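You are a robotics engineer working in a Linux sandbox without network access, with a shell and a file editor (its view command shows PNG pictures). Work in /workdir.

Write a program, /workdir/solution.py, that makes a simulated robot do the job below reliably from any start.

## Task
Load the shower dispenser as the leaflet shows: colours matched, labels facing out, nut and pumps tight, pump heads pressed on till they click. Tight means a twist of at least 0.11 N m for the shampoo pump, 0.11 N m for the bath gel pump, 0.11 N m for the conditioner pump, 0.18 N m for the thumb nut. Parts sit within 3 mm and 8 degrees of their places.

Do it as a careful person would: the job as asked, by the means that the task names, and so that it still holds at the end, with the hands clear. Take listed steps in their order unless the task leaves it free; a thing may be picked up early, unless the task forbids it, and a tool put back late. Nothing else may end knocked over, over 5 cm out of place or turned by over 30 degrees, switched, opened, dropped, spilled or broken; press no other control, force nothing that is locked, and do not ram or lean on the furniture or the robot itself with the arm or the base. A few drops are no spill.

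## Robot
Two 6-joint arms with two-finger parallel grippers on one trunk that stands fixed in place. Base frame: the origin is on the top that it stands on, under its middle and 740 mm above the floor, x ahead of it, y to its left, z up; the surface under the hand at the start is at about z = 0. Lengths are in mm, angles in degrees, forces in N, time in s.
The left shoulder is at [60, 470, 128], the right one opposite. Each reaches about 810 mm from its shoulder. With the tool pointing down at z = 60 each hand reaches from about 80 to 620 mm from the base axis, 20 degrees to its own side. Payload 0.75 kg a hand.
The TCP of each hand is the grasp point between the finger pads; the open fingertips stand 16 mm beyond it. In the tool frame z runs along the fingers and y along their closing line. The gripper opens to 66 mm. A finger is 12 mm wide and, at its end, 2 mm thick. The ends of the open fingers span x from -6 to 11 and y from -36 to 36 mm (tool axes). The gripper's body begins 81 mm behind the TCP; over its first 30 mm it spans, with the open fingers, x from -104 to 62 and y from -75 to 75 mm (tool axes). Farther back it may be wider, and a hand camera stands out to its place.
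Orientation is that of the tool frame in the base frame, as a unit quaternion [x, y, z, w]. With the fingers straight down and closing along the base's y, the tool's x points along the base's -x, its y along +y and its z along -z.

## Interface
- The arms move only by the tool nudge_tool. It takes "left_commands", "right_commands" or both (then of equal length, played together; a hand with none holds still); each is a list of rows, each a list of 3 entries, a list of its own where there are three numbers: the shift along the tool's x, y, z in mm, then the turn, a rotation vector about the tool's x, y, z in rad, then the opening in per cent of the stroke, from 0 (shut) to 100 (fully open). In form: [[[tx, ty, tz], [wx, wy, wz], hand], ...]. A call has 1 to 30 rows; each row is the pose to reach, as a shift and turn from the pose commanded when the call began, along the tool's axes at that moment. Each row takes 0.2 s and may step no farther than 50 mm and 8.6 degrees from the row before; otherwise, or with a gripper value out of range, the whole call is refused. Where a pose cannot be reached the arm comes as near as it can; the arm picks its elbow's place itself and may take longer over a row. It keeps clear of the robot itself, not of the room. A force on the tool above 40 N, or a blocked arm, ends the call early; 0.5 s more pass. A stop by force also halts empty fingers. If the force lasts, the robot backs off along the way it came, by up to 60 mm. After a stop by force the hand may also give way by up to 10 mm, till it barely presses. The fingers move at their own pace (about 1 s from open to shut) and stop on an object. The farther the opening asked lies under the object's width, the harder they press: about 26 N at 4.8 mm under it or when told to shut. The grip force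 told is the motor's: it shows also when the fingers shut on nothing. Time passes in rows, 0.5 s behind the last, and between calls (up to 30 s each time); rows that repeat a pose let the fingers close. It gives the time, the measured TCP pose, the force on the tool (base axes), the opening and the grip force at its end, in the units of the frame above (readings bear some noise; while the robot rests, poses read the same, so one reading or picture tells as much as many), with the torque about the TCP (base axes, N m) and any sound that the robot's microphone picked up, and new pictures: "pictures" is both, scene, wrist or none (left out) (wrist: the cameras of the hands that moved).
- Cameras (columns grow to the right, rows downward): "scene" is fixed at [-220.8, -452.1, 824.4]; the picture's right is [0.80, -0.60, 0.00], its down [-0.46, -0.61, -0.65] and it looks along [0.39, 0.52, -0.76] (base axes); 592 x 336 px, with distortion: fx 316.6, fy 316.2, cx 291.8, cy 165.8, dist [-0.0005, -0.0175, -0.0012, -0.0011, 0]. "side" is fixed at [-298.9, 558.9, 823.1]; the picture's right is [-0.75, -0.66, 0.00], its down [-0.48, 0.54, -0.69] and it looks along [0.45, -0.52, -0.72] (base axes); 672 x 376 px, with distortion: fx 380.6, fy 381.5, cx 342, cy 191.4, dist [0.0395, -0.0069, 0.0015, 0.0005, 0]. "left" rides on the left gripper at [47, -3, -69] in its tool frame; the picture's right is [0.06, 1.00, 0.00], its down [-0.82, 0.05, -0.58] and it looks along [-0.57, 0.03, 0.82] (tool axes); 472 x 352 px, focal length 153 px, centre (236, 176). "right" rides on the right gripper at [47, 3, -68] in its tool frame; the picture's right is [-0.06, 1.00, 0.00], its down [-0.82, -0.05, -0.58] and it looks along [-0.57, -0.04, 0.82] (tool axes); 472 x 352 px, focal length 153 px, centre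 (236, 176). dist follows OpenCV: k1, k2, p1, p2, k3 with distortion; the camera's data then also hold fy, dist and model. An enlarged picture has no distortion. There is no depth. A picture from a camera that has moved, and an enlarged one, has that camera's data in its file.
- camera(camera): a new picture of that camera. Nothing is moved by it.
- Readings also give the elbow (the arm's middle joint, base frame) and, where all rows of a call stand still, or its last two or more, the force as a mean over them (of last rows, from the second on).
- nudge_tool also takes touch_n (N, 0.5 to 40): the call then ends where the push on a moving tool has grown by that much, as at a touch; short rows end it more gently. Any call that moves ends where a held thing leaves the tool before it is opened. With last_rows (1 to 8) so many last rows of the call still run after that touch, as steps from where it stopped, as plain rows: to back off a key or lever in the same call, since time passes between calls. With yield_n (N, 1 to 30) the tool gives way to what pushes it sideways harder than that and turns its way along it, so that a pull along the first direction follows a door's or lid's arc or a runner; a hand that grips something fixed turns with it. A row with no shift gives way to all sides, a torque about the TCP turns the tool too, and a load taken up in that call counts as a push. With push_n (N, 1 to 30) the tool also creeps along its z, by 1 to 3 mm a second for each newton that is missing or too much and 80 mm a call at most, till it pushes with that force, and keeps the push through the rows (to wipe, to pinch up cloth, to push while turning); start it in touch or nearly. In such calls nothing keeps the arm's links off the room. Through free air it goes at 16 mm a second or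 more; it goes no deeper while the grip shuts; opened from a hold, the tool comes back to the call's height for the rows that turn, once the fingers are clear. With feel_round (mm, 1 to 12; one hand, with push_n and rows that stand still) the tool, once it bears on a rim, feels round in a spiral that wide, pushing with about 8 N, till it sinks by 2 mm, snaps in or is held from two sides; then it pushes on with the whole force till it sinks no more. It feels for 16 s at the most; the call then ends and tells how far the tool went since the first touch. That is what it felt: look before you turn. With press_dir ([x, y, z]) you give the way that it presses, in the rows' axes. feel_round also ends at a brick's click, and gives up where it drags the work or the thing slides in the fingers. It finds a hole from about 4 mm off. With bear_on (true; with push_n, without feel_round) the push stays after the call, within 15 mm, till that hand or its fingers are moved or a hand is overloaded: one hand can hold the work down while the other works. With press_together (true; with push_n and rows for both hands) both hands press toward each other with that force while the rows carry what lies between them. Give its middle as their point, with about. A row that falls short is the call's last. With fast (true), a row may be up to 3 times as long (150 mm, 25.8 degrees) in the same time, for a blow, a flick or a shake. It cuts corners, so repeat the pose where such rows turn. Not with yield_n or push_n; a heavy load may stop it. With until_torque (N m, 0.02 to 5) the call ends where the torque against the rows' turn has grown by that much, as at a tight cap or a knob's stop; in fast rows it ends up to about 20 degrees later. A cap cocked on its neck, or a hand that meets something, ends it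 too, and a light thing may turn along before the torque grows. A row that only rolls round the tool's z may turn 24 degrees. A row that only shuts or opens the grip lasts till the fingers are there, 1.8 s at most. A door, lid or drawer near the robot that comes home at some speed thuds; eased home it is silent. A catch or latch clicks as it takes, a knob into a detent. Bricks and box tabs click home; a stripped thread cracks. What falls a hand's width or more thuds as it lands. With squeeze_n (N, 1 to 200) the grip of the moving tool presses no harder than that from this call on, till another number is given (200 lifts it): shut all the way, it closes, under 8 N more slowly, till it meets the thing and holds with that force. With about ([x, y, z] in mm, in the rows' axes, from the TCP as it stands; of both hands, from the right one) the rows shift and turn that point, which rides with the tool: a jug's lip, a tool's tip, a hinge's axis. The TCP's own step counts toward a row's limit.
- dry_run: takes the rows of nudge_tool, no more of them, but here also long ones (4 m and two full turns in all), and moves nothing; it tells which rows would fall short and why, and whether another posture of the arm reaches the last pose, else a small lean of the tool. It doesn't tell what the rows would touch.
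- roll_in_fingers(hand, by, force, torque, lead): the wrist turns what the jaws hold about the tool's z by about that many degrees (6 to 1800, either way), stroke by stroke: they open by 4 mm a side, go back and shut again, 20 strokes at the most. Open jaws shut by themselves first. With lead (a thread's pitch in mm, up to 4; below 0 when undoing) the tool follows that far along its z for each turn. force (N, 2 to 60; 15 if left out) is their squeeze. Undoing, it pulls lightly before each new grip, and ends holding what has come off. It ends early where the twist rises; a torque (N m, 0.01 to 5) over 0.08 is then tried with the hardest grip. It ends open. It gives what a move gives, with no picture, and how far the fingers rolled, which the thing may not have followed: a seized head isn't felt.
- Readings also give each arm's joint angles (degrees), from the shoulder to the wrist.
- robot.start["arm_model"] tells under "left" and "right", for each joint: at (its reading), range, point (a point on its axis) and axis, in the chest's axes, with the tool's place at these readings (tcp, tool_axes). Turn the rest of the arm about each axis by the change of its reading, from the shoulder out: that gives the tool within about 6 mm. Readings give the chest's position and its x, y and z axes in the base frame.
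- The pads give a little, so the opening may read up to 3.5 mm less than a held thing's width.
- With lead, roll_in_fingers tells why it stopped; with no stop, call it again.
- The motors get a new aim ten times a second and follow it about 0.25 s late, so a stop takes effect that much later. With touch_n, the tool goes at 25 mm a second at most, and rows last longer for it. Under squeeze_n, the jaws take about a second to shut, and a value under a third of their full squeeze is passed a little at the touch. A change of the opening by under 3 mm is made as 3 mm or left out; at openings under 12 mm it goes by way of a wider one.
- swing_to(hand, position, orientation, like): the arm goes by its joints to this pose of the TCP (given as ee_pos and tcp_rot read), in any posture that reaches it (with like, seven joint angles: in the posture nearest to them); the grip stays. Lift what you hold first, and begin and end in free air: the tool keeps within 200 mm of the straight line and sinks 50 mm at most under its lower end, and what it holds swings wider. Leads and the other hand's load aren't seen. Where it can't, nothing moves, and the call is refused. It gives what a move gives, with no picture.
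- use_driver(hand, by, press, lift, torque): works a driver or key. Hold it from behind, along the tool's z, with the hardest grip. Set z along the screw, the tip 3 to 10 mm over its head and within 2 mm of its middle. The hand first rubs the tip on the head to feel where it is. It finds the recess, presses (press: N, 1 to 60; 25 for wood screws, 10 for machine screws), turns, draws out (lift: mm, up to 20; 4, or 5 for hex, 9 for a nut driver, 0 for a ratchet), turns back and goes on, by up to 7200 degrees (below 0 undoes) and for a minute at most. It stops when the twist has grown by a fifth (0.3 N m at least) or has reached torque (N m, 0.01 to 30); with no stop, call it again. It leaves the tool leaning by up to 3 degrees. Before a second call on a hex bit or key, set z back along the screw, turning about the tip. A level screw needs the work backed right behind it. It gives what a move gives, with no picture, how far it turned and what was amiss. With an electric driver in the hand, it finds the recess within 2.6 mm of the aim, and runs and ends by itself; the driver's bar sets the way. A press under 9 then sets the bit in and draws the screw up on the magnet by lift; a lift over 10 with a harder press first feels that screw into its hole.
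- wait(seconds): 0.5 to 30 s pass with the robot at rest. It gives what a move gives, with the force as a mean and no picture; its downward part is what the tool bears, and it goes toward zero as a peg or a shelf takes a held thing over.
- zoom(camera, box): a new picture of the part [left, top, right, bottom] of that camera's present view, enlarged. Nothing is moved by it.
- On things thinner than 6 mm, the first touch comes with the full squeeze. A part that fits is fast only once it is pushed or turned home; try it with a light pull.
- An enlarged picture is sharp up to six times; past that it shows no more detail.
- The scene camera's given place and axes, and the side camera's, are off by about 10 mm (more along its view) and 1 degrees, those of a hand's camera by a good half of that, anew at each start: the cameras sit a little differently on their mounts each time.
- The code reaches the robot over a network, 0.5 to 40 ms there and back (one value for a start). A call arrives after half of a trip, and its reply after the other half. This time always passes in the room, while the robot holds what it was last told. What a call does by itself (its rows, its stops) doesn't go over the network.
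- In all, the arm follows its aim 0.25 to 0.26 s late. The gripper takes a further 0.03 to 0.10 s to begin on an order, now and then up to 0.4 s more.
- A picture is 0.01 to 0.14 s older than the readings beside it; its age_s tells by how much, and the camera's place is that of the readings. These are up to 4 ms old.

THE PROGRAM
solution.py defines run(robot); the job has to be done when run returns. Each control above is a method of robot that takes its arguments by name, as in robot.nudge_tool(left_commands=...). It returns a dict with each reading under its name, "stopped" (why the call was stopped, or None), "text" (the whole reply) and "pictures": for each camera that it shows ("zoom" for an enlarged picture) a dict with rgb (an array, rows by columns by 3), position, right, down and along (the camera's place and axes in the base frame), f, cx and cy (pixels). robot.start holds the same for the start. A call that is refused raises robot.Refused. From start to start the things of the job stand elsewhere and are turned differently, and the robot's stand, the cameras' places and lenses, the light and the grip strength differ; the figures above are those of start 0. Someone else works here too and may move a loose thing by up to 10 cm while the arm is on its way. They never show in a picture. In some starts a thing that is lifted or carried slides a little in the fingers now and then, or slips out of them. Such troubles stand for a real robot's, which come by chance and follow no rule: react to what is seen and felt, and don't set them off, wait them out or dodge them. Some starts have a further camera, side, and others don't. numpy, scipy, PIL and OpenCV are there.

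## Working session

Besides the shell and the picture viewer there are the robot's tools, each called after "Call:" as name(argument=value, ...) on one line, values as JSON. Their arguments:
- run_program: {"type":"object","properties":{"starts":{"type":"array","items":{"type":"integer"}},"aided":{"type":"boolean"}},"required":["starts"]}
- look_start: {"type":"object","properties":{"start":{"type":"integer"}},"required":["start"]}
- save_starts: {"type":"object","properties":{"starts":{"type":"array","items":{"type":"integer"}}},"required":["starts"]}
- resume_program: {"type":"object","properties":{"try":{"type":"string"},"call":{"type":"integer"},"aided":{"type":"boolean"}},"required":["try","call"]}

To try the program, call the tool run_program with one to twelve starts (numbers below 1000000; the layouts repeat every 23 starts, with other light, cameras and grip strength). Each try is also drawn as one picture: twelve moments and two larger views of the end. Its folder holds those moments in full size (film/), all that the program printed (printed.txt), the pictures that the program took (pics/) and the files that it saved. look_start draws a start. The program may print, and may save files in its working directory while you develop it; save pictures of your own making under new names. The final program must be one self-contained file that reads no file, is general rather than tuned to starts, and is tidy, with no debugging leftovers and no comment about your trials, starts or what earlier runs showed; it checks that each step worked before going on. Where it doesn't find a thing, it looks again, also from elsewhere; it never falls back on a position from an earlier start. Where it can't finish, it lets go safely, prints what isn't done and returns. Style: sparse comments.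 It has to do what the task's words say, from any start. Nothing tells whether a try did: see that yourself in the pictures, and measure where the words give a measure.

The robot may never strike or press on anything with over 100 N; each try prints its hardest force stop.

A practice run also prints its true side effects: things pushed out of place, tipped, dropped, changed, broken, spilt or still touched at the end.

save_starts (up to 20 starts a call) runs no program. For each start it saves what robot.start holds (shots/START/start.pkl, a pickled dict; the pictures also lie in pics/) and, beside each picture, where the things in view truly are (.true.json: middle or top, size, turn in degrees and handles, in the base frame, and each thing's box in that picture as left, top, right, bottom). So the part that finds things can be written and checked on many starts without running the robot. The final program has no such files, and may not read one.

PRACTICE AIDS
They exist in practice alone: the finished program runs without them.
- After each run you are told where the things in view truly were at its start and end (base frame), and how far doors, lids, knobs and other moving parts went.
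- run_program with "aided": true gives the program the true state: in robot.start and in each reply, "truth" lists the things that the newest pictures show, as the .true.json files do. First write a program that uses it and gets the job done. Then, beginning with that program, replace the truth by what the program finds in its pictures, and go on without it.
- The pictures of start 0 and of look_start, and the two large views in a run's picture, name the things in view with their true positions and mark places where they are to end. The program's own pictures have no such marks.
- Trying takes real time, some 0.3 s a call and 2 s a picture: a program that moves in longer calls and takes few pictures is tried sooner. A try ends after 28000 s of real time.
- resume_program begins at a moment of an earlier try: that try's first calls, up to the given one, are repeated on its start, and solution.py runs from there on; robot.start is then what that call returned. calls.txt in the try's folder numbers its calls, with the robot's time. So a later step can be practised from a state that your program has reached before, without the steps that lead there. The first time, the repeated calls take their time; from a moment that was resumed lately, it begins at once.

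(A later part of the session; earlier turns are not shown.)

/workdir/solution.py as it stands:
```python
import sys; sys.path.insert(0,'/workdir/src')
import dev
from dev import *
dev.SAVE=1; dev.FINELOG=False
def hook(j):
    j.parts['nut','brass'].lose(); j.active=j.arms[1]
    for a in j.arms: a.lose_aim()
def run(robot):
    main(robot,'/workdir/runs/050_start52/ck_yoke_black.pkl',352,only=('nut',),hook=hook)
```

```bash
cd /workdir; cp solution.py tmp/wrap_nut.py; time python tmp/t_plan.py 2>&1 | tail -30; cat tmp/build.py
```

```text
0 Pb:l0/1 Ob:l0/4 Gb:l0/1 By:l0/4 Bn:l0/14 Gp:r27/16 Op:r19/14 Pp:r0/9 Gh:r26/6 Oh:r10/2 Ph:r10/2 15s
1 Pb:l19/3 Ob:l0/4 Gb:l0/0 By:l0/4 Bn:r0/8 Gp:r10/11 Op:r0/9 Pp:r0/9 Gh:r10/2 Oh:r0/8 Ph:r0/1 13s
2 Pb:l19/3 Ob:l0/4 Gb:l0/0 By:l0/4 Bn:r0/8 Gp:r10/11 Op:r0/9 Pp:r0/9 Gh:r0/1 [skew[0. 0.] l27 w47] relay[  60. -240.] Oh:r0/1 Ph:r10/2 18s
3 Pb:l19/2 Ob:l0/4 Gb:l0/0 By:l0/4 Bn:r0/8 Gp:r10/11 Op:r0/9 Pp:r0/9 Gh:r26/6 Oh:r10/2 Ph:r10/2 13s
4 Pb:l19/3 Ob:l0/4 Gb:l0/0 By:l0/4 Bn:r0/9 Gp:r10/11 Op:r0/9 Pp:r0/9 Gh:r0/1 Oh:r19/3 Ph:r10/2 15s
5 Pb:l0/0 Ob:l0/4 Gb:l0/0 By:l0/4 Bn:r0/9 Gp:r27/16 Op:r19/14 Pp:r0/9 Gh:r26/14 Oh:r10/2 Ph:l0/2 14s
6 Pb:l0/1 Ob:l0/4 Gb:l10/1 By:l0/4 Bn:r0/9 Gp:r27/16 Op:r19/14 Pp:r0/9 Gh:r32/11 Oh:r10/2 Ph:r0/1 15s
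7 Pb:l19/3 Ob:l0/4 Gb:l0/0 By:l0/4 Bn:r0/9 Gp:r10/11 Op:r0/9 Pp:r0/9 Gh:r0/1 Oh:r0/1 Ph:r0/1 14s
8 Pb:l19/2 Ob:l0/4 Gb:l0/1 By:l0/4 Bn:r0/8 Gp:r10/11 Op:r0/9 Pp:r0/9 Gh:r10/2 Oh:r0/1 Ph:r0/1 13s
9 Pb:l0/2 Ob:l0/4 Gb:l0/1 By:l0/4 Bn:r0/9 Gp:r19/14 Op:r0/10 Pp:r0/9 Gh:r10/2 Oh:r0/1 Ph:r0/1 14s
10 Pb:r0/0 Ob:r10/7 Gb:r0/0 By:r0/4 Bn:l0/8 Gp:l27/16 Op:l19/14 Pp:l0/9 Gh:r10/2 Oh:l10/3 Ph:l0/1 14s
11 Pb:l19/2 Ob:l10/7 Gb:l0/0 By:l0/4 Bn:r0/10 Gp:r10/11 Op:r0/9 Pp:r0/9 Gh:r0/1 Oh:r10/1 Ph:r10/3 14s
12 Pb:l19/3 Ob:l0/4 Gb:l0/0 By:l0/4 Bn:r0/8 Gp:r10/11 Op:r0/9 Pp:r0/9 Gh:r0/1 Oh:r10/2 Ph:r0/1 13s
13 Pb:l19/4 Ob:l0/4 Gb:l0/0 By:l0/4 Bn:r0/8 Gp:r10/11 Op:r0/9 Pp:r0/9 Gh:r10/3 Oh:r10/2 Ph:r10/2 14s
14 [skew[0. 0.] l10 w42] relay[220. 320.] Pb:l19/3 Ob:l0/4 Gb:l0/0 By:l0/4 Bn:r0/9 Gp:r10/11 Op:r0/9 Pp:r0/9 Gh:r10/2 [skew[0. 0.] l27 w47] relay[  60. -240.] Oh:r0/1 Ph:r0/1 16s
15 Pb:l19/4 Ob:l0/4 Gb:l0/0 By:l0/4 Bn:r0/12 Gp:r10/11 Op:r0/9 Pp:r0/9 Gh:r10/2 Oh:r0/1 Ph:r0/1 13s
16 Pb:l19/3 Ob:l0/4 Gb:l0/0 By:l0/4 Bn:r0/15 Gp:r10/11 Op:r0/9 Pp:r0/9 Gh:r0/1 Oh:r0/1 Ph:r0/2 14s
17 Pb:l19/2 Ob:l0/4 Gb:l0/0 By:l0/4 Bn:r0/8 Gp:r10/11 Op:r0/9 Pp:r0/9 Gh:r0/1 Oh:r26/5 Ph:r10/2 14s
18 Pb:l19/3 Ob:l0/4 Gb:l0/1 By:l0/4 Bn:r0/8 Gp:r10/11 Op:r0/9 Pp:r0/9 Gh:r0/1 Oh:r0/4 Ph:r10/2 13s
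19 Pb:l19/2 Ob:l0/4 Gb:l0/0 By:l0/4 Bn:r0/9 Gp:r10/11 Op:r0/9 Pp:r0/9 Gh:r0/6 Oh:r0/1 Ph:r0/1 13s
20 Pb:l19/4 Ob:l0/4 Gb:l0/0 By:l0/4 Bn:r0/8 Gp:r10/11 Op:r0/9 Pp:r0/9 Gh:r0/1 Oh:r0/1 Ph:r0/1 14s
21 Pb:l0/1 Ob:l0/4 Gb:l0/0 By:l0/4 Bn:l0/14 Gp:r27/16 Op:r19/14 Pp:r0/9 Gh:r27/6 Oh:r10/2 Ph:r0/1 15s
22 Pb:l0/1 Ob:l0/4 Gb:l0/0 By:l0/4 Bn:r0/17 Gp:r19/14 Op:r0/10 Pp:r0/9 Gh:r10/1 [skew[0. 0.] l27 w47] relay[100. 200.] Oh:l0/2 Ph:r0/1 17s
import re,sys
out=['''"""Load the shower dispenser: bottles, yoke, thumb nut, pumps, pump heads.

The hand cameras calibrate the arms on the dispenser's base and find the parts by fitting their shapes to the
pictures. Each part is lined up over its seat by sight, put in, and looked at again before the next one.
"""''']
for n in 'geo vis shapes arm calib find cell job'.split():
    s=open(f'/workdir/src/{n}.py').read()
    s=re.sub(r'^from (geo|vis|shapes|arm|calib|find|cell) import \*\n+','',s,flags=re.M)
    s=re.sub(r'^ *self\.note\(.*\n','',s,flags=re.M)
    s=s.replace('''    def note(self, *a):\n        pass\n\n''','').replace('dq = self.want = best[1]','dq = best[1]')
    out.append(s.strip('\n'))
s=out[0]+'\n'+'\n\n\n'.join(out[1:])+'\n'
assert 'note' not in re.sub(r'""".*?"""','',s,flags=re.S)
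open(sys.argv[1] if len(sys.argv)>1 else '/workdir/solution.py','w').write(s)
compile(s,'solution.py','exec'); print(s.count('\n'),'lines')
real	5m28.815s
user	5m26.022s
sys	0m0.161s
```

```bash
cd /workdir; python tmp/build.py; cp solution.py tmp/built_0100.py
```

```text
1996 lines
```

Call:
run_program(starts=[100,101,102,103,104,105,106,107,108,109,110,111])

```text
start 100: the program ran to its end; ended at 1241 s after 1275 calls; force stops 0; side effects: none; picture: runs/053_start100/film.png
truly, at the start (base frame, mm): square shampoo bottle middle [328.0, 130.0, 63.0], turned -69.0 degrees; square bath gel bottle middle [190.0, 172.0, 63.0], turned -89.0 degrees; square conditioner bottle middle [140.0, 246.0, 63.0], turned -50.0 degrees; locking yoke middle [36.0, 170.0, 17.0], turned -92.0 degrees; thumb nut middle [-1.0, -255.0, 8.0], turned -75.0 degrees; shampoo pump middle [220.0, -382.0, 79.0], turned -90.0 degrees; bath gel pump middle [220.0, -258.0, 79.0], turned -90.0 degrees; conditioner pump middle [220.0, -320.0, 79.0], turned -90.0 degrees; shampoo pump head middle [96.0, -314.0, 11.0], turned -122.0 degrees; bath gel pump head middle [22.0, -308.0, 11.0], turned -100.0 degrees; conditioner pump head middle [29.0, -160.0, 11.0], turned -111.0 degrees; leaflet middle [470.0, -109.0, 133.0], turned -90.0 degrees
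truly, at the end (base frame, mm): square shampoo bottle middle [160.0, 10.0, 71.0], turned -91.0 degrees; square bath gel bottle middle [160.0, -50.0, 71.0], turned -92.0 degrees; square conditioner bottle middle [160.0, -111.0, 71.0], turned -90.0 degrees; locking yoke middle [181.0, -49.0, 116.0], turned -89.0 degrees; thumb nut middle [212.0, -50.0, 126.0], turned -19.0 degrees; shampoo pump middle [160.0, 10.0, 85.0], turned -113.0 degrees; bath gel pump middle [160.0, -50.0, 85.0], turned -133.0 degrees; conditioner pump middle [160.0, -111.0, 85.0], turned -116.0 degrees; shampoo pump head middle [149.0, 10.0, 152.0], turned -89.0 degrees; bath gel pump head middle [149.0, -50.0, 152.0], turned -88.0 degrees; conditioner pump head middle [149.0, -111.0, 152.0], turned -90.0 degrees
The dispenser is loaded.

start 101: the program ran to its end; ended at 1253 s after 1284 calls; force stops 0; side effects: none; picture: runs/053_start101/film.png
truly, at the start (base frame, mm): square shampoo bottle middle [244.0, 281.0, 63.0], turned -104.0 degrees; square bath gel bottle middle [271.0, 191.0, 63.0], turned -98.0 degrees; square conditioner bottle middle [176.0, 387.0, 63.0], turned -57.0 degrees; locking yoke middle [106.0, 265.0, 13.0], turned -89.0 degrees; thumb nut middle [23.0, -94.0, 8.0], turned -68.0 degrees; shampoo pump middle [220.0, -332.0, 79.0], turned -90.0 degrees; bath gel pump middle [220.0, -208.0, 79.0], turned -90.0 degrees; conditioner pump middle [220.0, -270.0, 79.0], turned -90.0 degrees; shampoo pump head middle [74.0, -260.0, 11.0], turned -83.0 degrees; bath gel pump head middle [-27.0, -329.0, 11.0], turned -89.0 degrees; conditioner pump head middle [23.0, -151.0, 11.0], turned -81.0 degrees; leaflet middle [429.0, 1.0, 133.0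], turned -95.0 degrees
truly, at the end (base frame, mm): square shampoo bottle middle [160.0, 60.0, 71.0], turned -89.0 degrees; square bath gel bottle middle [161.0, 1.0, 71.0], turned -90.0 degrees; square conditioner bottle middle [160.0, -59.0, 71.0], turned -90.0 degrees; locking yoke middle [182.0, 1.0, 116.0], turned -89.0 degrees; thumb nut middle [212.0, 0.0, 126.0], turned 16.0 degrees; shampoo pump middle [160.0, 60.0, 85.0], turned -144.0 degrees; bath gel pump middle [161.0, 1.0, 85.0], turned -160.0 degrees; conditioner pump middle [160.0, -59.0, 85.0], turned -126.0 degrees; shampoo pump head middle [149.0, 60.0, 152.0], turned -90.0 degrees; bath gel pump head middle [150.0, 1.0, 152.0], turned -89.0 degrees; conditioner pump head middle [149.0, -59.0, 152.0], turned -89.0 degrees
the bath gel pump is not where it was
The dispenser is loaded.

start 102: the program ran to its end; ended at 1267 s after 1335 calls; force stops 0; side effects: none; picture: runs/053_start102/film.png
truly, at the start (base frame, mm): square shampoo bottle middle [98.0, -320.0, 63.0], turned 116.0 degrees; square bath gel bottle middle [-29.0, -128.0, 63.0], turned 75.0 degrees; square conditioner bottle middle [-5.0, -273.0, 63.0], turned 124.0 degrees; locking yoke middle [231.0, -340.0, 17.0], turned 82.0 degrees; thumb nut middle [318.0, 40.0, 8.0], turned 126.0 degrees; shampoo pump middle [80.0, 282.0, 79.0], turned 90.0 degrees; bath gel pump middle [80.0, 158.0, 79.0], turned 90.0 degrees; conditioner pump middle [80.0, 220.0, 79.0], turned 90.0 degrees; shampoo pump head middle [246.0, 96.0, 11.0], turned 82.0 degrees; bath gel pump head middle [167.0, 251.0, 11.0], turned 88.0 degrees; conditioner pump head middle [204.0, 152.0, 11.0], turned 84.0 degrees
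truly, at the end (base frame, mm): square shampoo bottle middle [141.0, -111.0, 71.0], turned 90.0 degrees; square bath gel bottle middle [141.0, -50.0, 71.0], turned 91.0 degrees; square conditioner bottle middle [139.0, 9.0, 71.0], turned 90.0 degrees; locking yoke middle [118.0, -50.0, 116.0], turned 91.0 degrees; thumb nut middle [88.0, -50.0, 126.0], turned 154.0 degrees; shampoo pump middle [141.0, -111.0, 85.0], turned 173.0 degrees; bath gel pump middle [141.0, -50.0, 85.0], turned 20.0 degrees; conditioner pump middle [139.0, 9.0, 85.0], turned 21.0 degrees; shampoo pump head middle [151.0, -110.0, 152.0], turned 91.0 degrees; bath gel pump head middle [151.0, -50.0, 152.0], turned 90.0 degrees; conditioner pump head middle [150.0, 10.0, 152.0], turned 91.0 degrees
The dispenser is loaded.

start 103: the program ran to its end; ended at 1207 s after 1244 calls; force stops 0; side effects: none; picture: runs/053_start103/film.png
truly, at the start (base frame, mm): square shampoo bottle middle [320.0, 107.0, 63.0], turned -66.0 degrees; square bath gel bottle middle [354.0, -1.0, 63.0], turned -65.0 degrees; square conditioner bottle middle [197.0, 278.0, 63.0], turned -55.0 degrees; locking yoke middle [77.0, 168.0, 16.0], turned -92.0 degrees; thumb nut middle [-3.0, -98.0, 8.0], turned -114.0 degrees; shampoo pump middle [220.0, -382.0, 79.0], turned -90.0 degrees; bath gel pump middle [220.0, -258.0, 79.0], turned -90.0 degrees; conditioner pump middle [220.0, -320.0, 79.0], turned -90.0 degrees; shampoo pump head middle [-9.0, -255.0, 11.0], turned -52.0 degrees; bath gel pump head middle [90.0, -319.0, 11.0], turned -60.0 degrees; conditioner pump head middle [158.0, -274.0, 11.0], turned -89.0 degrees; leaflet middle [528.0, 28.0, 133.0], turned -93.0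 degrees
truly, at the end (base frame, mm): square shampoo bottle middle [161.0, 10.0, 71.0], turned -90.0 degrees; square bath gel bottle middle [159.0, -51.0, 71.0], turned -90.0 degrees; square conditioner bottle middle [160.0, -111.0, 71.0], turned -90.0 degrees; locking yoke middle [182.0, -50.0, 116.0], turned -90.0 degrees; thumb nut middle [212.0, -50.0, 126.0], turned -10.0 degrees; shampoo pump middle [161.0, 10.0, 85.0], turned -114.0 degrees; bath gel pump middle [159.0, -51.0, 85.0], turned -155.0 degrees; conditioner pump middle [160.0, -111.0, 85.0], turned -135.0 degrees; shampoo pump head middle [150.0, 10.0, 152.0], turned -91.0 degrees; bath gel pump head middle [149.0, -50.0, 152.0], turned -91.0 degrees; conditioner pump head middle [149.0, -111.0, 152.0], turned -90.0 degrees
The dispenser is loaded.

start 104: the program ran to its end; ended at 1119 s after 1177 calls; force stops 0; side effects: none; picture: runs/053_start104/film.png
truly, at the start (base frame, mm): square shampoo bottle middle [171.0, 228.0, 63.0], turned -86.0 degrees; square bath gel bottle middle [212.0, 142.0, 63.0], turned -111.0 degrees; square conditioner bottle middle [317.0, 335.0, 63.0], turned -79.0 degrees; locking yoke middle [50.0, 246.0, 18.0], turned -75.0 degrees; thumb nut middle [5.0, -165.0, 8.0], turned -100.0 degrees; shampoo pump middle [220.0, -382.0, 79.0], turned -90.0 degrees; bath gel pump middle [220.0, -258.0, 79.0], turned -90.0 degrees; conditioner pump middle [220.0, -320.0, 79.0], turned -90.0 degrees; shampoo pump head middle [31.0, -299.0, 11.0], turned -127.0 degrees; bath gel pump head middle [146.0, -304.0, 11.0], turned -105.0 degrees; conditioner pump head middle [99.0, -225.0, 11.0], turned -94.0 degrees; leaflet middle [428.0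, 15.0, 133.0], turned -106.0 degrees
truly, at the end (base frame, mm): square shampoo bottle middle [160.0, 10.0, 71.0], turned -89.0 degrees; square bath gel bottle middle [161.0, -49.0, 71.0], turned -90.0 degrees; square conditioner bottle middle [160.0, -109.0, 71.0], turned -89.0 degrees; locking yoke middle [181.0, -49.0, 116.0], turned -89.0 degrees; thumb nut middle [212.0, -50.0, 126.0], turned -52.0 degrees; shampoo pump middle [160.0, 10.0, 85.0], turned -113.0 degrees; bath gel pump middle [161.0, -49.0, 85.0], turned -144.0 degrees; conditioner pump middle [160.0, -109.0, 85.0], turned -121.0 degrees; shampoo pump head middle [149.0, 10.0, 152.0], turned -89.0 degrees; bath gel pump head middle [150.0, -50.0, 152.0], turned -89.0 degrees; conditioner pump head middle [150.0, -110.0, 152.0], turned -90.0 degrees
The dispenser is loaded.

start 105: the program did not end by itself; ended at 986 s after 1092 calls; force stops 0; side effects: none; picture: runs/053_start105/film.png
truly, at the start (base frame, mm): square shampoo bottle middle [236.0, 226.0, 63.0], turned -101.0 degrees; square bath gel bottle middle [172.0, 128.0, 63.0], turned -71.0 degrees; square conditioner bottle middle [190.0, 344.0, 63.0], turned -116.0 degrees; locking yoke middle [55.0, 218.0, 17.0], turned -82.0 degrees; thumb nut middle [52.0, -86.0, 8.0], turned -74.0 degrees; shampoo pump middle [220.0, -382.0, 79.0], turned -90.0 degrees; bath gel pump middle [220.0, -258.0, 79.0], turned -90.0 degrees; conditioner pump middle [220.0, -320.0, 79.0], turned -90.0 degrees; shampoo pump head middle [17.0, -329.0, 11.0], turned -103.0 degrees; bath gel pump head middle [127.0, -295.0, 11.0], turned -126.0 degrees; conditioner pump head middle [118.0, -186.0, 11.0], turned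 -122.0 degrees; leaflet middle [468.0, 75.0, 133.0], turned -70.0 degrees
truly, at the end (base frame, mm): square shampoo bottle middle [160.0, 11.0, 71.0], turned -90.0 degrees; square bath gel bottle middle [161.0, -50.0, 71.0], turned -91.0 degrees; square conditioner bottle middle [161.0, -109.0, 71.0], turned -90.0 degrees; locking yoke middle [182.0, -49.0, 116.0], turned -89.0 degrees; thumb nut middle [212.0, -50.0, 126.0], turned 8.0 degrees; shampoo pump middle [160.0, 11.0, 85.0], turned -108.0 degrees; bath gel pump middle [161.0, -50.0, 85.0], turned -131.0 degrees; conditioner pump middle [161.0, -109.0, 85.0], turned -129.0 degrees; shampoo pump head middle [17.0, -329.0, 11.0], turned -103.0 degrees; bath gel pump head middle [127.0, -295.0, 11.0], turned -126.0 degrees; conditioner pump head middle [118.0, -186.0, 11.0], turned -122.0 degrees
the shampoo head is not where it was

start 106: the program ran to its end; ended at 1245 s after 1330 calls; force stops 0; side effects: none; picture: runs/053_start106/film.png
truly, at the start (base frame, mm): square shampoo bottle middle [160.0, 238.0, 63.0], turned -100.0 degrees; square bath gel bottle middle [214.0, 164.0, 63.0], turned -113.0 degrees; square conditioner bottle middle [70.0, 331.0, 63.0], turned -89.0 degrees; locking yoke middle [60.0, 182.0, 17.0], turned -91.0 degrees; thumb nut middle [80.0, -158.0, 8.0], turned -61.0 degrees; shampoo pump middle [220.0, -382.0, 79.0], turned -90.0 degrees; bath gel pump middle [220.0, -258.0, 79.0], turned -90.0 degrees; conditioner pump middle [220.0, -320.0, 79.0], turned -90.0 degrees; shampoo pump head middle [11.0, -322.0, 11.0], turned -118.0 degrees; bath gel pump head middle [90.0, -350.0, 11.0], turned -94.0 degrees; conditioner pump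 head middle [-1.0, -120.0, 11.0], turned -102.0 degrees; leaflet middle [433.0, -106.0, 133.0], turned -75.0 degrees
truly, at the end (base frame, mm): square shampoo bottle middle [161.0, 10.0, 71.0], turned -89.0 degrees; square bath gel bottle middle [161.0, -50.0, 71.0], turned -90.0 degrees; square conditioner bottle middle [161.0, -109.0, 71.0], turned -90.0 degrees; locking yoke middle [182.0, -50.0, 116.0], turned -90.0 degrees; thumb nut middle [212.0, -50.0, 126.0], turned 21.0 degrees; shampoo pump middle [161.0, 10.0, 85.0], turned -115.0 degrees; bath gel pump middle [161.0, -50.0, 85.0], turned -124.0 degrees; conditioner pump middle [161.0, -109.0, 85.0], turned -121.0 degrees; shampoo pump head middle [150.0, 10.0, 152.0], turned -89.0 degrees; bath gel pump head middle [150.0, -50.0, 152.0], turned -90.0 degrees; conditioner pump head middle [150.0, -109.0, 152.0], turned -90.0 degrees; leaflet middle [433.0, -106.0, 133.0], turned -75.0 degrees
The dispenser is loaded.

start 107: the program ran to its end; ended at 1265 s after 1321 calls; force stops 0; side effects: none; picture: runs/053_start107/film.png
truly, at the start (base frame, mm): square shampoo bottle middle [221.0, 209.0, 63.0], turned -74.0 degrees; square bath gel bottle middle [169.0, 136.0, 63.0], turned -99.0 degrees; square conditioner bottle middle [100.0, 309.0, 63.0], turned -53.0 degrees; locking yoke middle [78.0, 170.0, 16.0], turned -89.0 degrees; thumb nut middle [149.0, -201.0, 8.0], turned -65.0 degrees; shampoo pump middle [220.0, -382.0, 79.0], turned -90.0 degrees; bath gel pump middle [220.0, -258.0, 79.0], turned -90.0 degrees; conditioner pump middle [220.0, -320.0, 79.0], turned -90.0 degrees; shampoo pump head middle [133.0, -301.0, 11.0], turned -91.0 degrees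; bath gel pump head middle [13.0, -285.0, 11.0], turned -78.0 degrees; conditioner pump head middle [-4.0, -233.0, 11.0], turned -94.0 degrees
truly, at the end (base frame, mm): square shampoo bottle middle [160.0, 10.0, 71.0], turned -91.0 degrees; square bath gel bottle middle [160.0, -51.0, 71.0], turned -90.0 degrees; square conditioner bottle middle [160.0, -110.0, 71.0], turned -91.0 degrees; locking yoke middle [182.0, -50.0, 116.0], turned -91.0 degrees; thumb nut middle [212.0, -50.0, 126.0], turned -143.0 degrees; shampoo pump middle [160.0, 10.0, 85.0], turned -124.0 degrees; bath gel pump middle [160.0, -51.0, 85.0], turned -141.0 degrees; conditioner pump middle [160.0, -111.0, 85.0], turned -132.0 degrees; shampoo pump head middle [149.0, 10.0, 152.0], turned -91.0 degrees; bath gel pump head middle [150.0, -50.0, 152.0], turned -91.0 degrees; conditioner pump head middle [149.0, -110.0, 152.0], turned -91.0 degrees
the bath gel head is not where it was
The dispenser is loaded.

start 108: the program ran to its end; ended at 1199 s after 1259 calls; force stops 0; side effects: none; picture: runs/053_start108/film.png
truly, at the start (base frame, mm): square shampoo bottle middle [204.0, 233.0, 63.0], turned -100.0 degrees; square bath gel bottle middle [239.0, 117.0, 63.0], turned -108.0 degrees; square conditioner bottle middle [276.0, 273.0, 63.0], turned -97.0 degrees; locking yoke middle [104.0, 207.0, 13.0], turned -92.0 degrees; thumb nut middle [153.0, -202.0, 8.0], turned -66.0 degrees; shampoo pump middle [220.0, -382.0, 79.0], turned -90.0 degrees; bath gel pump middle [220.0, -258.0, 79.0], turned -90.0 degrees; conditioner pump middle [220.0, -320.0, 79.0], turned -90.0 degrees; shampoo pump head middle [41.0, -196.0, 11.0], turned -79.0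 degrees; bath gel pump head middle [25.0, -291.0, 11.0], turned -68.0 degrees; conditioner pump head middle [65.0, -109.0, 11.0], turned -119.0 degrees; leaflet middle [441.0, 0.0, 133.0], turned -101.0 degrees
truly, at the end (base frame, mm): square shampoo bottle middle [159.0, 9.0, 71.0], turned -90.0 degrees; square bath gel bottle middle [160.0, -49.0, 71.0], turned -90.0 degrees; square conditioner bottle middle [160.0, -111.0, 71.0], turned -90.0 degrees; locking yoke middle [181.0, -49.0, 116.0], turned -89.0 degrees; thumb nut middle [212.0, -50.0, 126.0], turned 159.0 degrees; shampoo pump middle [159.0, 9.0, 85.0], turned -161.0 degrees; bath gel pump middle [160.0, -49.0, 85.0], turned -145.0 degrees; conditioner pump middle [160.0, -111.0, 85.0], turned -114.0 degrees; shampoo pump head middle [148.0, 9.0, 152.0], turned -90.0 degrees; bath gel pump head middle [149.0, -49.0, 152.0], turned -90.0 degrees; conditioner pump head middle [150.0, -111.0, 152.0], turned -90.0 degrees
the yoke is not where it was
The dispenser is loaded.

start 109: the simulator could not run this start; take another

start 110: the simulator could not run this start; take another

start 111: the program ran to its end; ended at 1323 s after 1412 calls; force stops 0; side effects: none; picture: runs/053_start111/film.png
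truly, at the start (base frame, mm): square shampoo bottle middle [296.0, 248.0, 63.0], turned -69.0 degrees; square bath gel bottle middle [262.0, 147.0, 63.0], turned -116.0 degrees; square conditioner bottle middle [168.0, 233.0, 63.0], turned -74.0 degrees; locking yoke middle [-20.0, 211.0, 3.0], turned -90.0 degrees; thumb nut middle [82.0, -149.0, 8.0], turned -114.0 degrees; shampoo pump middle [220.0, -382.0, 79.0], turned -90.0 degrees; bath gel pump middle [220.0, -258.0, 79.0], turned -90.0 degrees; conditioner pump middle [220.0, -320.0, 79.0], turned -90.0 degrees; shampoo pump head middle [103.0, -335.0, 11.0], turned -88.0 degrees; bath gel pump head middle [-3.0, -253.0, 11.0], turned -86.0 degrees; conditioner pump head middle [111.0, -236.0, 11.0], turned -94.0 degrees; leaflet middle [511.0, -126.0, 133.0], turned -85.0 degrees
truly, at the end (base frame, mm): square shampoo bottle middle [160.0, 10.0, 71.0], turned -90.0 degrees; square bath gel bottle middle [161.0, -49.0, 71.0], turned -90.0 degrees; square conditioner bottle middle [160.0, -111.0, 71.0], turned -89.0 degrees; locking yoke middle [182.0, -49.0, 116.0], turned -89.0 degrees; thumb nut middle [212.0, -50.0, 126.0], turned 145.0 degrees; shampoo pump middle [160.0, 10.0, 85.0], turned -102.0 degrees; bath gel pump middle [161.0, -49.0, 85.0], turned -139.0 degrees; conditioner pump middle [160.0, -111.0, 85.0], turned -116.0 degrees; shampoo pump head middle [149.0, 9.0, 152.0], turned -90.0 degrees; bath gel pump head middle [150.0, -49.0, 152.0], turned -90.0 degrees; conditioner pump head middle [149.0, -111.0, 152.0], turned -90.0 degrees
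the conditioner bottle is not on its seat
The dispenser is loaded.
```

```bash
cd /workdir; free -g; nproc; cat /sys/fs/cgroup/memory.max /sys/fs/cgroup/memory.peak /sys/fs/cgroup/memory.events 2>/dev/null; df -h /workdir /tmp | cat; du -sh runs; ls runs/053_start105 runs/053_start109 runs/053_start110; tail -5 runs/053_start105/calls.txt | cut -c1-300; cat runs/053_start105/printed.txt; dmesg 2>/dev/null | tail -5
```

```text
               total        used        free      shared  buff/cache   available
Mem:               3           0           3           0           0           3
Swap:              0           0           0
2
Filesystem      Size  Used Avail Use% Mounted on
/dev/vda        252G   66G   16G  81% /
/dev/vda        252G   66G   16G  81% /
64G	runs
runs/053_start105:
calls.txt
film
film.png
pics
printed.txt
solution.py

runs/053_start109:
pics
printed.txt
solution.py

runs/053_start110:
pics
printed.txt
solution.py
1088 982.2 s camera
1089 982.6 s dry_run
1090 984.9 s nudge_tool
1091 985.7 s swing_to
1092 985.9 s camera
the shampoo head is not where it was
```

```bash
cd /workdir; cat src/vis.py; cat runs/053_start109/printed.txt runs/053_start110/printed.txt; ls runs/053_start109/pics | wc -l;  ls runs/053_start110/pics | wc -l; ls -la --time-style=full-iso runs/053_start*/printed.txt runs/053_start*/solution.py | awk '{print $7,$9}'
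```

```text
from geo import *


# ---------------------------------------------------------------- shapes

class Solid:
    """Convex piece. It hides what is behind it; with rim, its outline is an edge."""

    def __init__(self, points, rim=True):
        self.points, self.rim = np.asarray(points, float), rim
        self.planes = np.unique(ConvexHull(self.points).equations.round(4), axis=0)
        self.mid = (self.points.min(0) + self.points.max(0)) / 2
        self.radius = norm(self.points - self.mid, axis=1).max()

    def crossed(self, eye, P, grow):
        """Where the rays from the eye (0) to the points (1) enter it; inf if they miss."""
        out = np.full(len(P), np.inf)
        d = P - eye
        near = norm(np.cross(d, self.mid - eye), axis=1) < (self.radius + grow + 1) * norm(d, axis=1)
        if near.any():
            rate = d[near] @ self.planes[:, :3].T
            t = (grow - self.planes[:, :3] @ eye - self.planes[:, 3]) / np.where(abs(rate) < 1e-9, 1e-9, rate)
            enter, leave = np.where(rate < -1e-9, t, 0).max(1), np.where(rate >= -1e-9, t, np.inf).min(1)
            out[near] = np.where(enter < leave, enter, np.inf)
        return out


class Shape:
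    """Convex pieces and sharp edges; an edge is (from, to, normal of each face, outline only). A plate may have holes."""

    def __init__(self, solids, edges=(), holes=()):
        self.solids, self.holes = solids, holes
        self.edges = np.array([np.hstack(e) for e in edges]).reshape(-1, 13)
        self.points = np.vstack([s.points for s in solids])

    def distance(self, P, within=30):
        """At most the distance of each point from the shape; below zero inside it."""
        out = np.full(len(P), np.inf)
        for s in self.solids:
            d = norm(P - s.mid, axis=1) - s.radius
            near = d < within
            d[near] = np.maximum(d[near], (P[near] @ s.planes[:, :3].T + s.planes[:, 3]).max(1))
            out = np.minimum(out, d)
        return out

    def cloud(self, count, near=-np.inf, far=0.0):
        """Scattered points at a distance between near and far."""
        pad = np.array([far, far, 0])
        P = np.random.default_rng(0).uniform(self.points.min(0) - pad, self.points.max(0) + pad, (20 * count, 3))
        d = self.distance(P)
        return P[(d > near) & (d < far)][:count]


def ring(r, z, at=(0, 0), n=32):
    a = np.arange(n) * 2 * np.pi / n
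    r = r * (1 + np.pi ** 2 / 3 / n ** 2)
    return np.c_[at[0] + r * np.cos(a), at[1] + r * np.sin(a), np.full(n, z)]


def oblong(x0, x1, y0, y1, z, r=0.0):
    a = np.linspace(0, np.pi / 2, 4 if r else 1)
    corners = [(x1 - r, y1 - r), (x0 + r, y1 - r), (x0 + r, y0 + r), (x1 - r, y0 + r)]
    return np.array([(x + r * np.cos(b), y + r * np.sin(b), z)
                     for k, (x, y) in enumerate(corners) for b in a + k * np.pi / 2])


def turned(profile, at=(0, 0), rim=True):
    return Solid(np.vstack([ring(r, z, at) for r, z in profile]), rim)


def block(x0, x1, y0, y1, z0, z1, r=0.0, rim=True):
    return Solid(np.vstack([oblong(x0, x1, y0, y1, z, r) for z in (z0, z1)]), rim)


def border(loop, first=(0, 1), second=(1, 0), outline=False):
    """Edges of a level loop (anticlockwise); each face's normal is given as (outward, up)."""
    edges = []
    for a, b in zip(loop, np.roll(loop, -1, 0)):
        out = np.cross(b - a, [0, 0, 1]) / norm(b - a)
        edges.append((a, b, *(n[0] * out + [0, 0, n[1]] for n in (first, second)), outline))
    return edges


class Thing:
    def __init__(self, shape, T, tint=None):
        self.shape, self.T, self.tint = shape, T, tint

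    def at(self, T):
        return Thing(self.shape, T, self.tint)

    def corners(self):
        return apply(self.T, self.shape.points)

    def hides(self, eye, P, grow):
        Ti = inv(self.T)
        eye, P = apply(Ti, eye), apply(Ti, P)
        hidden = np.min([s.crossed(eye, P, grow) for s in self.shape.solids], 0) < 1
        for at, r in self.shape.holes:
            t = np.minimum((np.unique(self.shape.points[:, 2])[:, None] - eye[2]) / np.minimum(P[:, 2] - eye[2], -1e-3), 1)
            hidden &= (norm(eye[:2] + t[..., None] * (P - eye)[:, :2] - at, axis=2) > r - grow).any(0)
        return hidden

    def distance(self, P):
        return self.shape.distance(apply(inv(self.T), P)).min()


# ---------------------------------------------------------------- pictures

COLOURS = {'green': 'shampoo', 'orange': 'bath gel', 'pink': 'conditioner'}


def table_colour(images):
    """Log red/green, green/blue and brightness of the commonest light colour."""
    c = np.log(np.concatenate([cv2.blur(np.float32(im), (3, 3))[:150:2, ::2].reshape(-1, 3) for im in images]) + 4)
    c = np.c_[c[:, 0] - c[:, 1], c[:, 1] - c[:, 2], c.max(1)]
    c = c[c[:, 2] > np.percentile(c[:, 2], 45)]
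    usual = np.median(c, 0)
    return np.median(c[norm(c[:, :2] - usual[:2], axis=1) < 0.08], 0)


def edge_field(rgb, blur):
    """Edge directions as doubled angles, so that dark-to-light and light-to-dark add up."""
    grey = np.log(cv2.GaussianBlur(rgb.mean(2), (0, 0), 0.7) + 25)
    g = cv2.Sobel(grey, cv2.CV_32F, 1, 0) + 1j * cv2.Sobel(grey, cv2.CV_32F, 0, 1)
    g = g * g / (abs(g) ** 2 + 0.1)
    return cv2.GaussianBlur(np.float32(np.dstack([g.real, g.imag])), (0, 0), blur)


class Picture:
    def __init__(self, data, table=(0.07, 0.19, 4.9)):
        self.rgb = np.asarray(data['rgb'], np.float32)
        self.h, self.w = self.rgb.shape[:2]
        self.f, self.centre = data['f'], np.array([data['cx'], data['cy']]) - 0.5
        self.T = pose(data['position'], Rotation.from_matrix(np.c_[data['right'], data['down'], data['along']]).as_matrix())
        self.table, self.masks = table, {}

    @property
    def eye(self):
        return self.T[:3, 3]

    def project(self, P):
        c = apply(inv(self.T), P)
        return self.centre + self.f * c[..., :2] / np.maximum(c[..., 2:], 1)

    def ray(self, uv):
        uv = (np.asarray(uv, float) - self.centre) / self.f
        return np.concatenate([uv, np.ones_like(uv[..., :1])], -1) @ self.T[:3, :3].T

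    def on_level(self, uv, z):
        d = self.ray(uv)
        return self.eye + d * (z - self.eye[2]) / np.minimum(d[..., 2:], -1e-3)

    def inside(self, uv, margin=2):
        return (uv >= margin).all(-1) & (uv[..., 0] < self.w - 1 - margin) & (uv[..., 1] < self.h - 1 - margin)

    def sample(self, image, uv):
        uv = np.asarray(uv, np.float32)
        return cv2.remap(image, uv[..., 0], uv[..., 1], cv2.INTER_LINEAR, borderMode=cv2.BORDER_REPLICATE)

    def chroma(self):
        """Log red/green, green/blue and brightness, each against the table's."""
        if 'chroma' not in self.masks:
            c = np.log(cv2.GaussianBlur(self.rgb, (0, 0), 0.8) + 4)
            self.masks['chroma'] = (c[..., 0] - c[..., 1] - float(self.table[0]), c[..., 1] - c[..., 2] - float(self.table[1]),
                                    c.max(2) - float(self.table[2]))
        return self.masks['chroma']

    def mask(self, tint):
        if tint not in self.masks:
            a, b, light = self.chroma()
            redder = a - 0.28 * np.minimum(b, 1)
            self.masks[tint] = np.float32({
                'green': lambda: ramp(0.35 * b - a, 0.06, 0.3) * ramp(-a, 0, 0.06) * ramp(b, -0.05, 0.1),
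                'orange': lambda: ramp(a + 0.35 * b, 0.1, 0.6) * ramp(b, 0, 0.12) * ramp(redder, 0, 0.08),
                'pink': lambda: ramp(a, 0.08, 0.3) * ramp(0.3 * a - b, 0, 0.1),
                'brass': lambda: ramp(b, 0.15, 0.55) * ramp(a, -0.05, 0) * ramp(-redder, -0.09, -0.02),
                'wood': lambda: ramp(a, 0.06, 0.15) * ramp(b, 0.05, 0.15) * ramp(-b, -0.6, -0.4),
                'black': lambda: 0.45 * ramp(-light, 0.3, 1.6) * ramp(-b, -0.6, -0.4) + 0.55 * ramp(-np.hypot(a, b + 0.15), -0.5, -0.3)
                * np.maximum(ramp(-b, 0.04, 0.13) * ramp(-a, -0.12, -0.05) * ramp(-light, 0, 0.4), ramp(-light, 1, 1.4)),
            }[tint]())
        return self.masks[tint]


# ---------------------------------------------------------------- fitting shapes to pictures

def outline(thing, pic, others=(), step=4.0):
    """Visible edge points of a thing, their normals in the picture, and which border on the background."""
    shape, eye = thing.shape, apply(inv(thing.T), pic.eye)
    e = shape.edges
    first, second = (((eye - e[:, :3]) * e[:, k:k + 3]).sum(1) > 0 for k in (6, 9))
    keep = np.where(e[:, 12] > 0, first != second, first | second)
    A, B, outer = [e[keep, :3]], [e[keep, 3:6]], [e[keep, 12] > 0]
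    away = [e[keep, 6:9] + e[keep, 9:12]]
    for s in shape.solids:
        P = apply(thing.T, s.points)
        if s.rim and ((P - pic.eye) @ pic.T[:3, 2]).min() > 5:
            loop = s.points[cv2.convexHull(np.float32(pic.project(P)), returnPoints=False)[:, 0]]
            A, B = A + [loop], B + [np.roll(loop, -1, 0)]
            outer, away = outer + [np.ones(len(loop), bool)], away + [(loop + B[-1]) / 2 - s.mid]
    A, B, outer, away = (np.concatenate(x) for x in (A, B, outer, away))
    a, b = pic.project(apply(thing.T, A)), pic.project(apply(thing.T, B))
    length = np.minimum(norm(b - a, axis=1), 900)
    ends = np.cumsum(length)
    if not len(ends) or ends[-1] < 2 * step:
        return np.zeros((0, 3)), np.zeros((0, 2)), np.zeros(0, bool)
    along = np.arange(step / 2, ends[-1], step)
    i = np.searchsorted(ends, along)
    Q = B[i] + (A[i] - B[i]) * ((ends[i] - along) / length[i])[:, None]
    P = apply(thing.T, Q)
    uv = pic.project(P)
    normal = (b - a)[i][:, ::-1] * [1, -1] / norm((b - a)[i], axis=1)[:, None]
    side = (pic.project(apply(thing.T, Q + 0.01 * away[i])) - uv) * normal
    normal *= np.where(side.sum(1) < 0, -1, 1)[:, None]
    ok = pic.inside(uv, 4) & ((P - pic.eye) @ pic.T[:3, 2] > 10)
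    P, Q, normal, outer = P[ok], Q[ok], normal[ok], outer[i][ok]
    ok = np.ones(len(P), bool)
    if len(P) and not shape.holes:
        enter = np.min([s.crossed(eye, Q, -0.3) for s in shape.solids], 0)
        ok, outer = enter > 1, outer & np.isinf(enter)
    for other in others:
        if ok.any():
            ok[ok] = ~other.hides(pic.eye, P[ok], 0.7)
        if ok.any() and thing.tint in COLOURS and other.tint == thing.tint:
            outer = outer & ~other.hides(pic.eye, 4 * P - 3 * pic.eye, 0)
    return P[ok], normal[ok], outer[ok]


def pixel_rates(pic, P, pivot):
    """Change of each point's pixel with a shift and turn about the pivot: n x 2 x 6."""
    c = apply(inv(pic.T), P)
    R = pic.T[:3, :3].T
    G = pic.f / c[:, 2, None, None] * (R[None, :2] - (c[:, :2] / c[:, 2:])[:, :, None] * R[None, 2:])
    return np.concatenate([G, np.cross((P - pivot)[:, None], G)], 2)


def edge_peaks(pic, uv, normal, outer, tint, reach):
    """The likeliest edges across each point: their offsets and weights, n x 4."""
    s = np.arange(-reach - 1, reach + 1.01, 0.5)
    line = uv[:, None] + s[None, :, None] * normal[:, None]
    along = normal[:, None, ::-1] * [1, -1]
    c = sum(pic.sample(pic.rgb, line + k * along) for k in (-1.3, 0, 1.3)) / 3
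    c = cv2.GaussianBlur(c, (7, 1), 1.0)
    g = norm(c[:, 2:] - c[:, :-2], axis=2)
    lo, mid, hi = g[:, :-2], g[:, 1:-1], g[:, 2:]
    s = s[2:-2]
    contrast = mid / (30 + c[:, 2:-2].mean(2))
    weight = ramp(contrast, 0.025, 0.16) * (mid > lo) * (mid >= hi)
    if tint:
        within, beyond = (pic.sample(pic.mask(tint), line[:, 2:-2] + k * normal[:, None]) for k in (-2.5, 2.5))
        ends = 2 * ramp(within - beyond, 0.05, 0.45) * (1 - 0.7 * ramp(beyond, 0.45, 0.85))
        weight = weight * (0.03 + np.where(outer[:, None], ends, 0.6 * np.maximum(within, beyond)))
    offset = s + 0.25 * (hi - lo) / np.maximum(2 * mid - lo - hi, 1e-3)
    best = np.argsort(-weight * np.exp(-0.5 * (s / reach) ** 2), 1)[:, :4]
    return np.take_along_axis(offset, best, 1), np.take_along_axis(weight, best, 1)


class Fit:
    """move: correction of the things; cov: its covariance at the pivot; share: part of the edges found."""

    def __init__(self, x, pivot, cov, info, share, count):
        self.x, self.pivot, self.cov, self.info, self.share, self.count = x, pivot, cov, info, share, count
        self.move = motion(x, pivot)


def rough_fit(things, pics, cov, pivot, others=(), tries=300):
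    """Search the whole spread for the move that best lays the outlines round their colour."""
    rng = np.random.default_rng(0)
    x, scatter = np.zeros(6), np.linalg.cholesky(cov)
    prior, best = np.linalg.inv(cov), 0.0
    for stage in range(4):
        trials = x + np.vstack([np.zeros(6), rng.normal(size=(tries, 6)) @ scatter.T])
        R = Rotation.from_rotvec(trials[:, 3:]).as_matrix()
        score, count = np.zeros(len(trials)), 0
        D = motion(x, pivot)
        for pic in pics:
            for thing in things:
                P, normal, outer = outline(thing.at(D @ thing.T), pic, others, 5.0)
                keep = np.flatnonzero(outer | (thing.tint is None))
                keep = keep[::1 + len(keep) // 160]
                if len(keep) < 5:
                    continue
                P, normal = apply(inv(D), P[keep]), normal[keep]
                uv = pic.project((P - pivot) @ R.transpose(0, 2, 1) + pivot + trials[:, None, :3])
                blur = float(np.clip(0.3 * norm(uv.std(0), axis=1).mean(), 1.2, 0.25 * norm(uv[0].std(0)) + 1.2))
                if thing.tint:
                    m = cv2.GaussianBlur(pic.mask(thing.tint), (0, 0), blur)
                    score += (pic.sample(m, uv - 1.5 * blur * normal) - pic.sample(m, uv + 1.5 * blur * normal)).sum(1)
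                else:
                    doubled = np.c_[normal[:, 0] ** 2 - normal[:, 1] ** 2, 2 * normal.prod(1)]
                    score += 2 * (pic.sample(edge_field(pic.rgb, 0.5 * blur), uv) * doubled).sum((1, 2))
                count += len(keep)
        if not count:
            return np.zeros(6), 0.0
        score = score / count - 0.004 * ((trials @ prior) * trials).sum(1)
        elite = trials[np.argsort(-score)[:12]]
        x, best = elite[:3].mean(0) if stage else elite[0], score.max()
        scatter = np.linalg.cholesky(0.8 * np.cov(elite.T) + 0.12 * scatter @ scatter.T)
    return x, best


def fit(things, pics, cov, pivot=None, others=(), rough=False, width=None):
    """Move a rigid group of things so that its edges lie on those in the pictures."""
    pivot = things[0].T[:3, 3].copy() if pivot is None else np.asarray(pivot, float)
    x = rough_fit(things, pics, cov, pivot, others)[0] if rough else np.zeros(6)
    prior = np.linalg.inv(cov)
    info, share, count = np.zeros((6, 6)), 0.0, 0
    for stage in range(3):
        D = motion(x, pivot)
        group = [t.at(D @ t.T) for t in things]
        rows = []
        for pic in pics:
            for t in group:
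                P, normal, outer = outline(t, pic, [o for o in group if o is not t] + list(others))
                if len(P):
                    J = np.einsum('nk,nkj->nj', normal, pixel_rates(pic, P, pivot + x[:3]))
                    if width is None:
                        width = 3.0 if rough else float(np.clip(np.sqrt(((J @ cov) * J).sum(1)).mean(), 1.5, 12))
                    rows.append((J, *edge_peaks(pic, pic.project(P), normal, outer, t.tint, int(2.5 * width) + 2)))
        if not rows:
            return Fit(np.zeros(6), pivot, cov, np.zeros((6, 6)), 0.0, 0)
        J, offset, weight = (np.concatenate(v) for v in zip(*rows))
        count, dx = len(J), np.zeros(6)
        last = max(1.0, 0.45 * width) if stage < 2 else 0.8
        for sigma in np.geomspace(width, last, 8):
            miss = offset - (J @ dx)[:, None]
            w = weight * np.exp(-0.5 * (miss / sigma) ** 2)
            w = w / (w.sum(1, keepdims=True) + 0.08) / (1 + count / 150)
            info = (J.T * w.sum(1)) @ J
            dx += np.linalg.solve(info + prior, J.T @ (w * miss).sum(1) - prior @ (x + dx))
        share = float((((abs(offset - (J @ dx)[:, None]) < 1.5) * weight).max(1) > 0.1).mean())
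        x = np.r_[x[:3] + dx[:3], rotvec(rot(dx[3:]) @ rot(x[3:]))]
        width = max(1.3, last)
    return Fit(x, pivot, np.linalg.inv(info + prior), info, share, count)


def refit(things, pics, near, wide, pivot, others):
    """Fit things that are most likely near their given pose, but may have moved."""
    close = fit(things, pics, near, pivot, others)
    far = close if close.share > 0.92 else fit(things, pics, wide, pivot, others, True)
    return far if far.share > close.share + 0.06 else close


def fit_apart(things, pics, cov, pivot, others):
    """Fit things to pictures whose cameras are each a little off; gives the move and the share of edges found."""
    fits = [fit(things, [pic], cov, pivot, [pic.fingers, *others], True) for pic in pics]
    W = [f.share ** 4 * np.linalg.solve(np.eye(6) + f.info @ spread(2, 2, 0.5, 0.5), f.info) for f in fits]
    x = np.linalg.solve(sum(W) + 0.01 * np.linalg.inv(cov), sum(w @ f.x for w, f in zip(W, fits)))
    return motion(x, pivot), sum(f.share * f.count for f in fits) / (sum(f.count for f in fits) + 20)
270
292
01:41:20.747226454 runs/053_start100/printed.txt
00:56:29.163308673 runs/053_start100/solution.py
01:39:14.571221842 runs/053_start101/printed.txt
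00:56:49.343129140 runs/053_start101/solution.py
01:40:18.811224190 runs/053_start102/printed.txt
00:56:05.293581126 runs/053_start102/solution.py
01:37:41.235218431 runs/053_start103/printed.txt
00:56:48.910391026 runs/053_start103/solution.py
01:37:20.227217663 runs/053_start104/printed.txt
00:56:27.558209299 runs/053_start104/solution.py
01:31:23.811204636 runs/053_start105/printed.txt
00:56:24.353491050 runs/053_start105/solution.py
01:38:08.407219424 runs/053_start106/printed.txt
00:56:27.187472671 runs/053_start106/solution.py
01:38:57.587221222 runs/053_start107/printed.txt
00:56:50.387270268 runs/053_start107/solution.py
01:40:23.087224346 runs/053_start108/printed.txt
00:56:07.295621927 runs/053_start108/solution.py
00:56:50.988853632 runs/053_start109/printed.txt
00:56:50.580857427 runs/053_start109/solution.py
00:56:06.442181478 runs/053_start110/printed.txt
00:56:06.111835927 runs/053_start110/solution.py
01:40:16.407224102 runs/053_start111/printed.txt
00:56:06.337600834 runs/053_start111/solution.py
```

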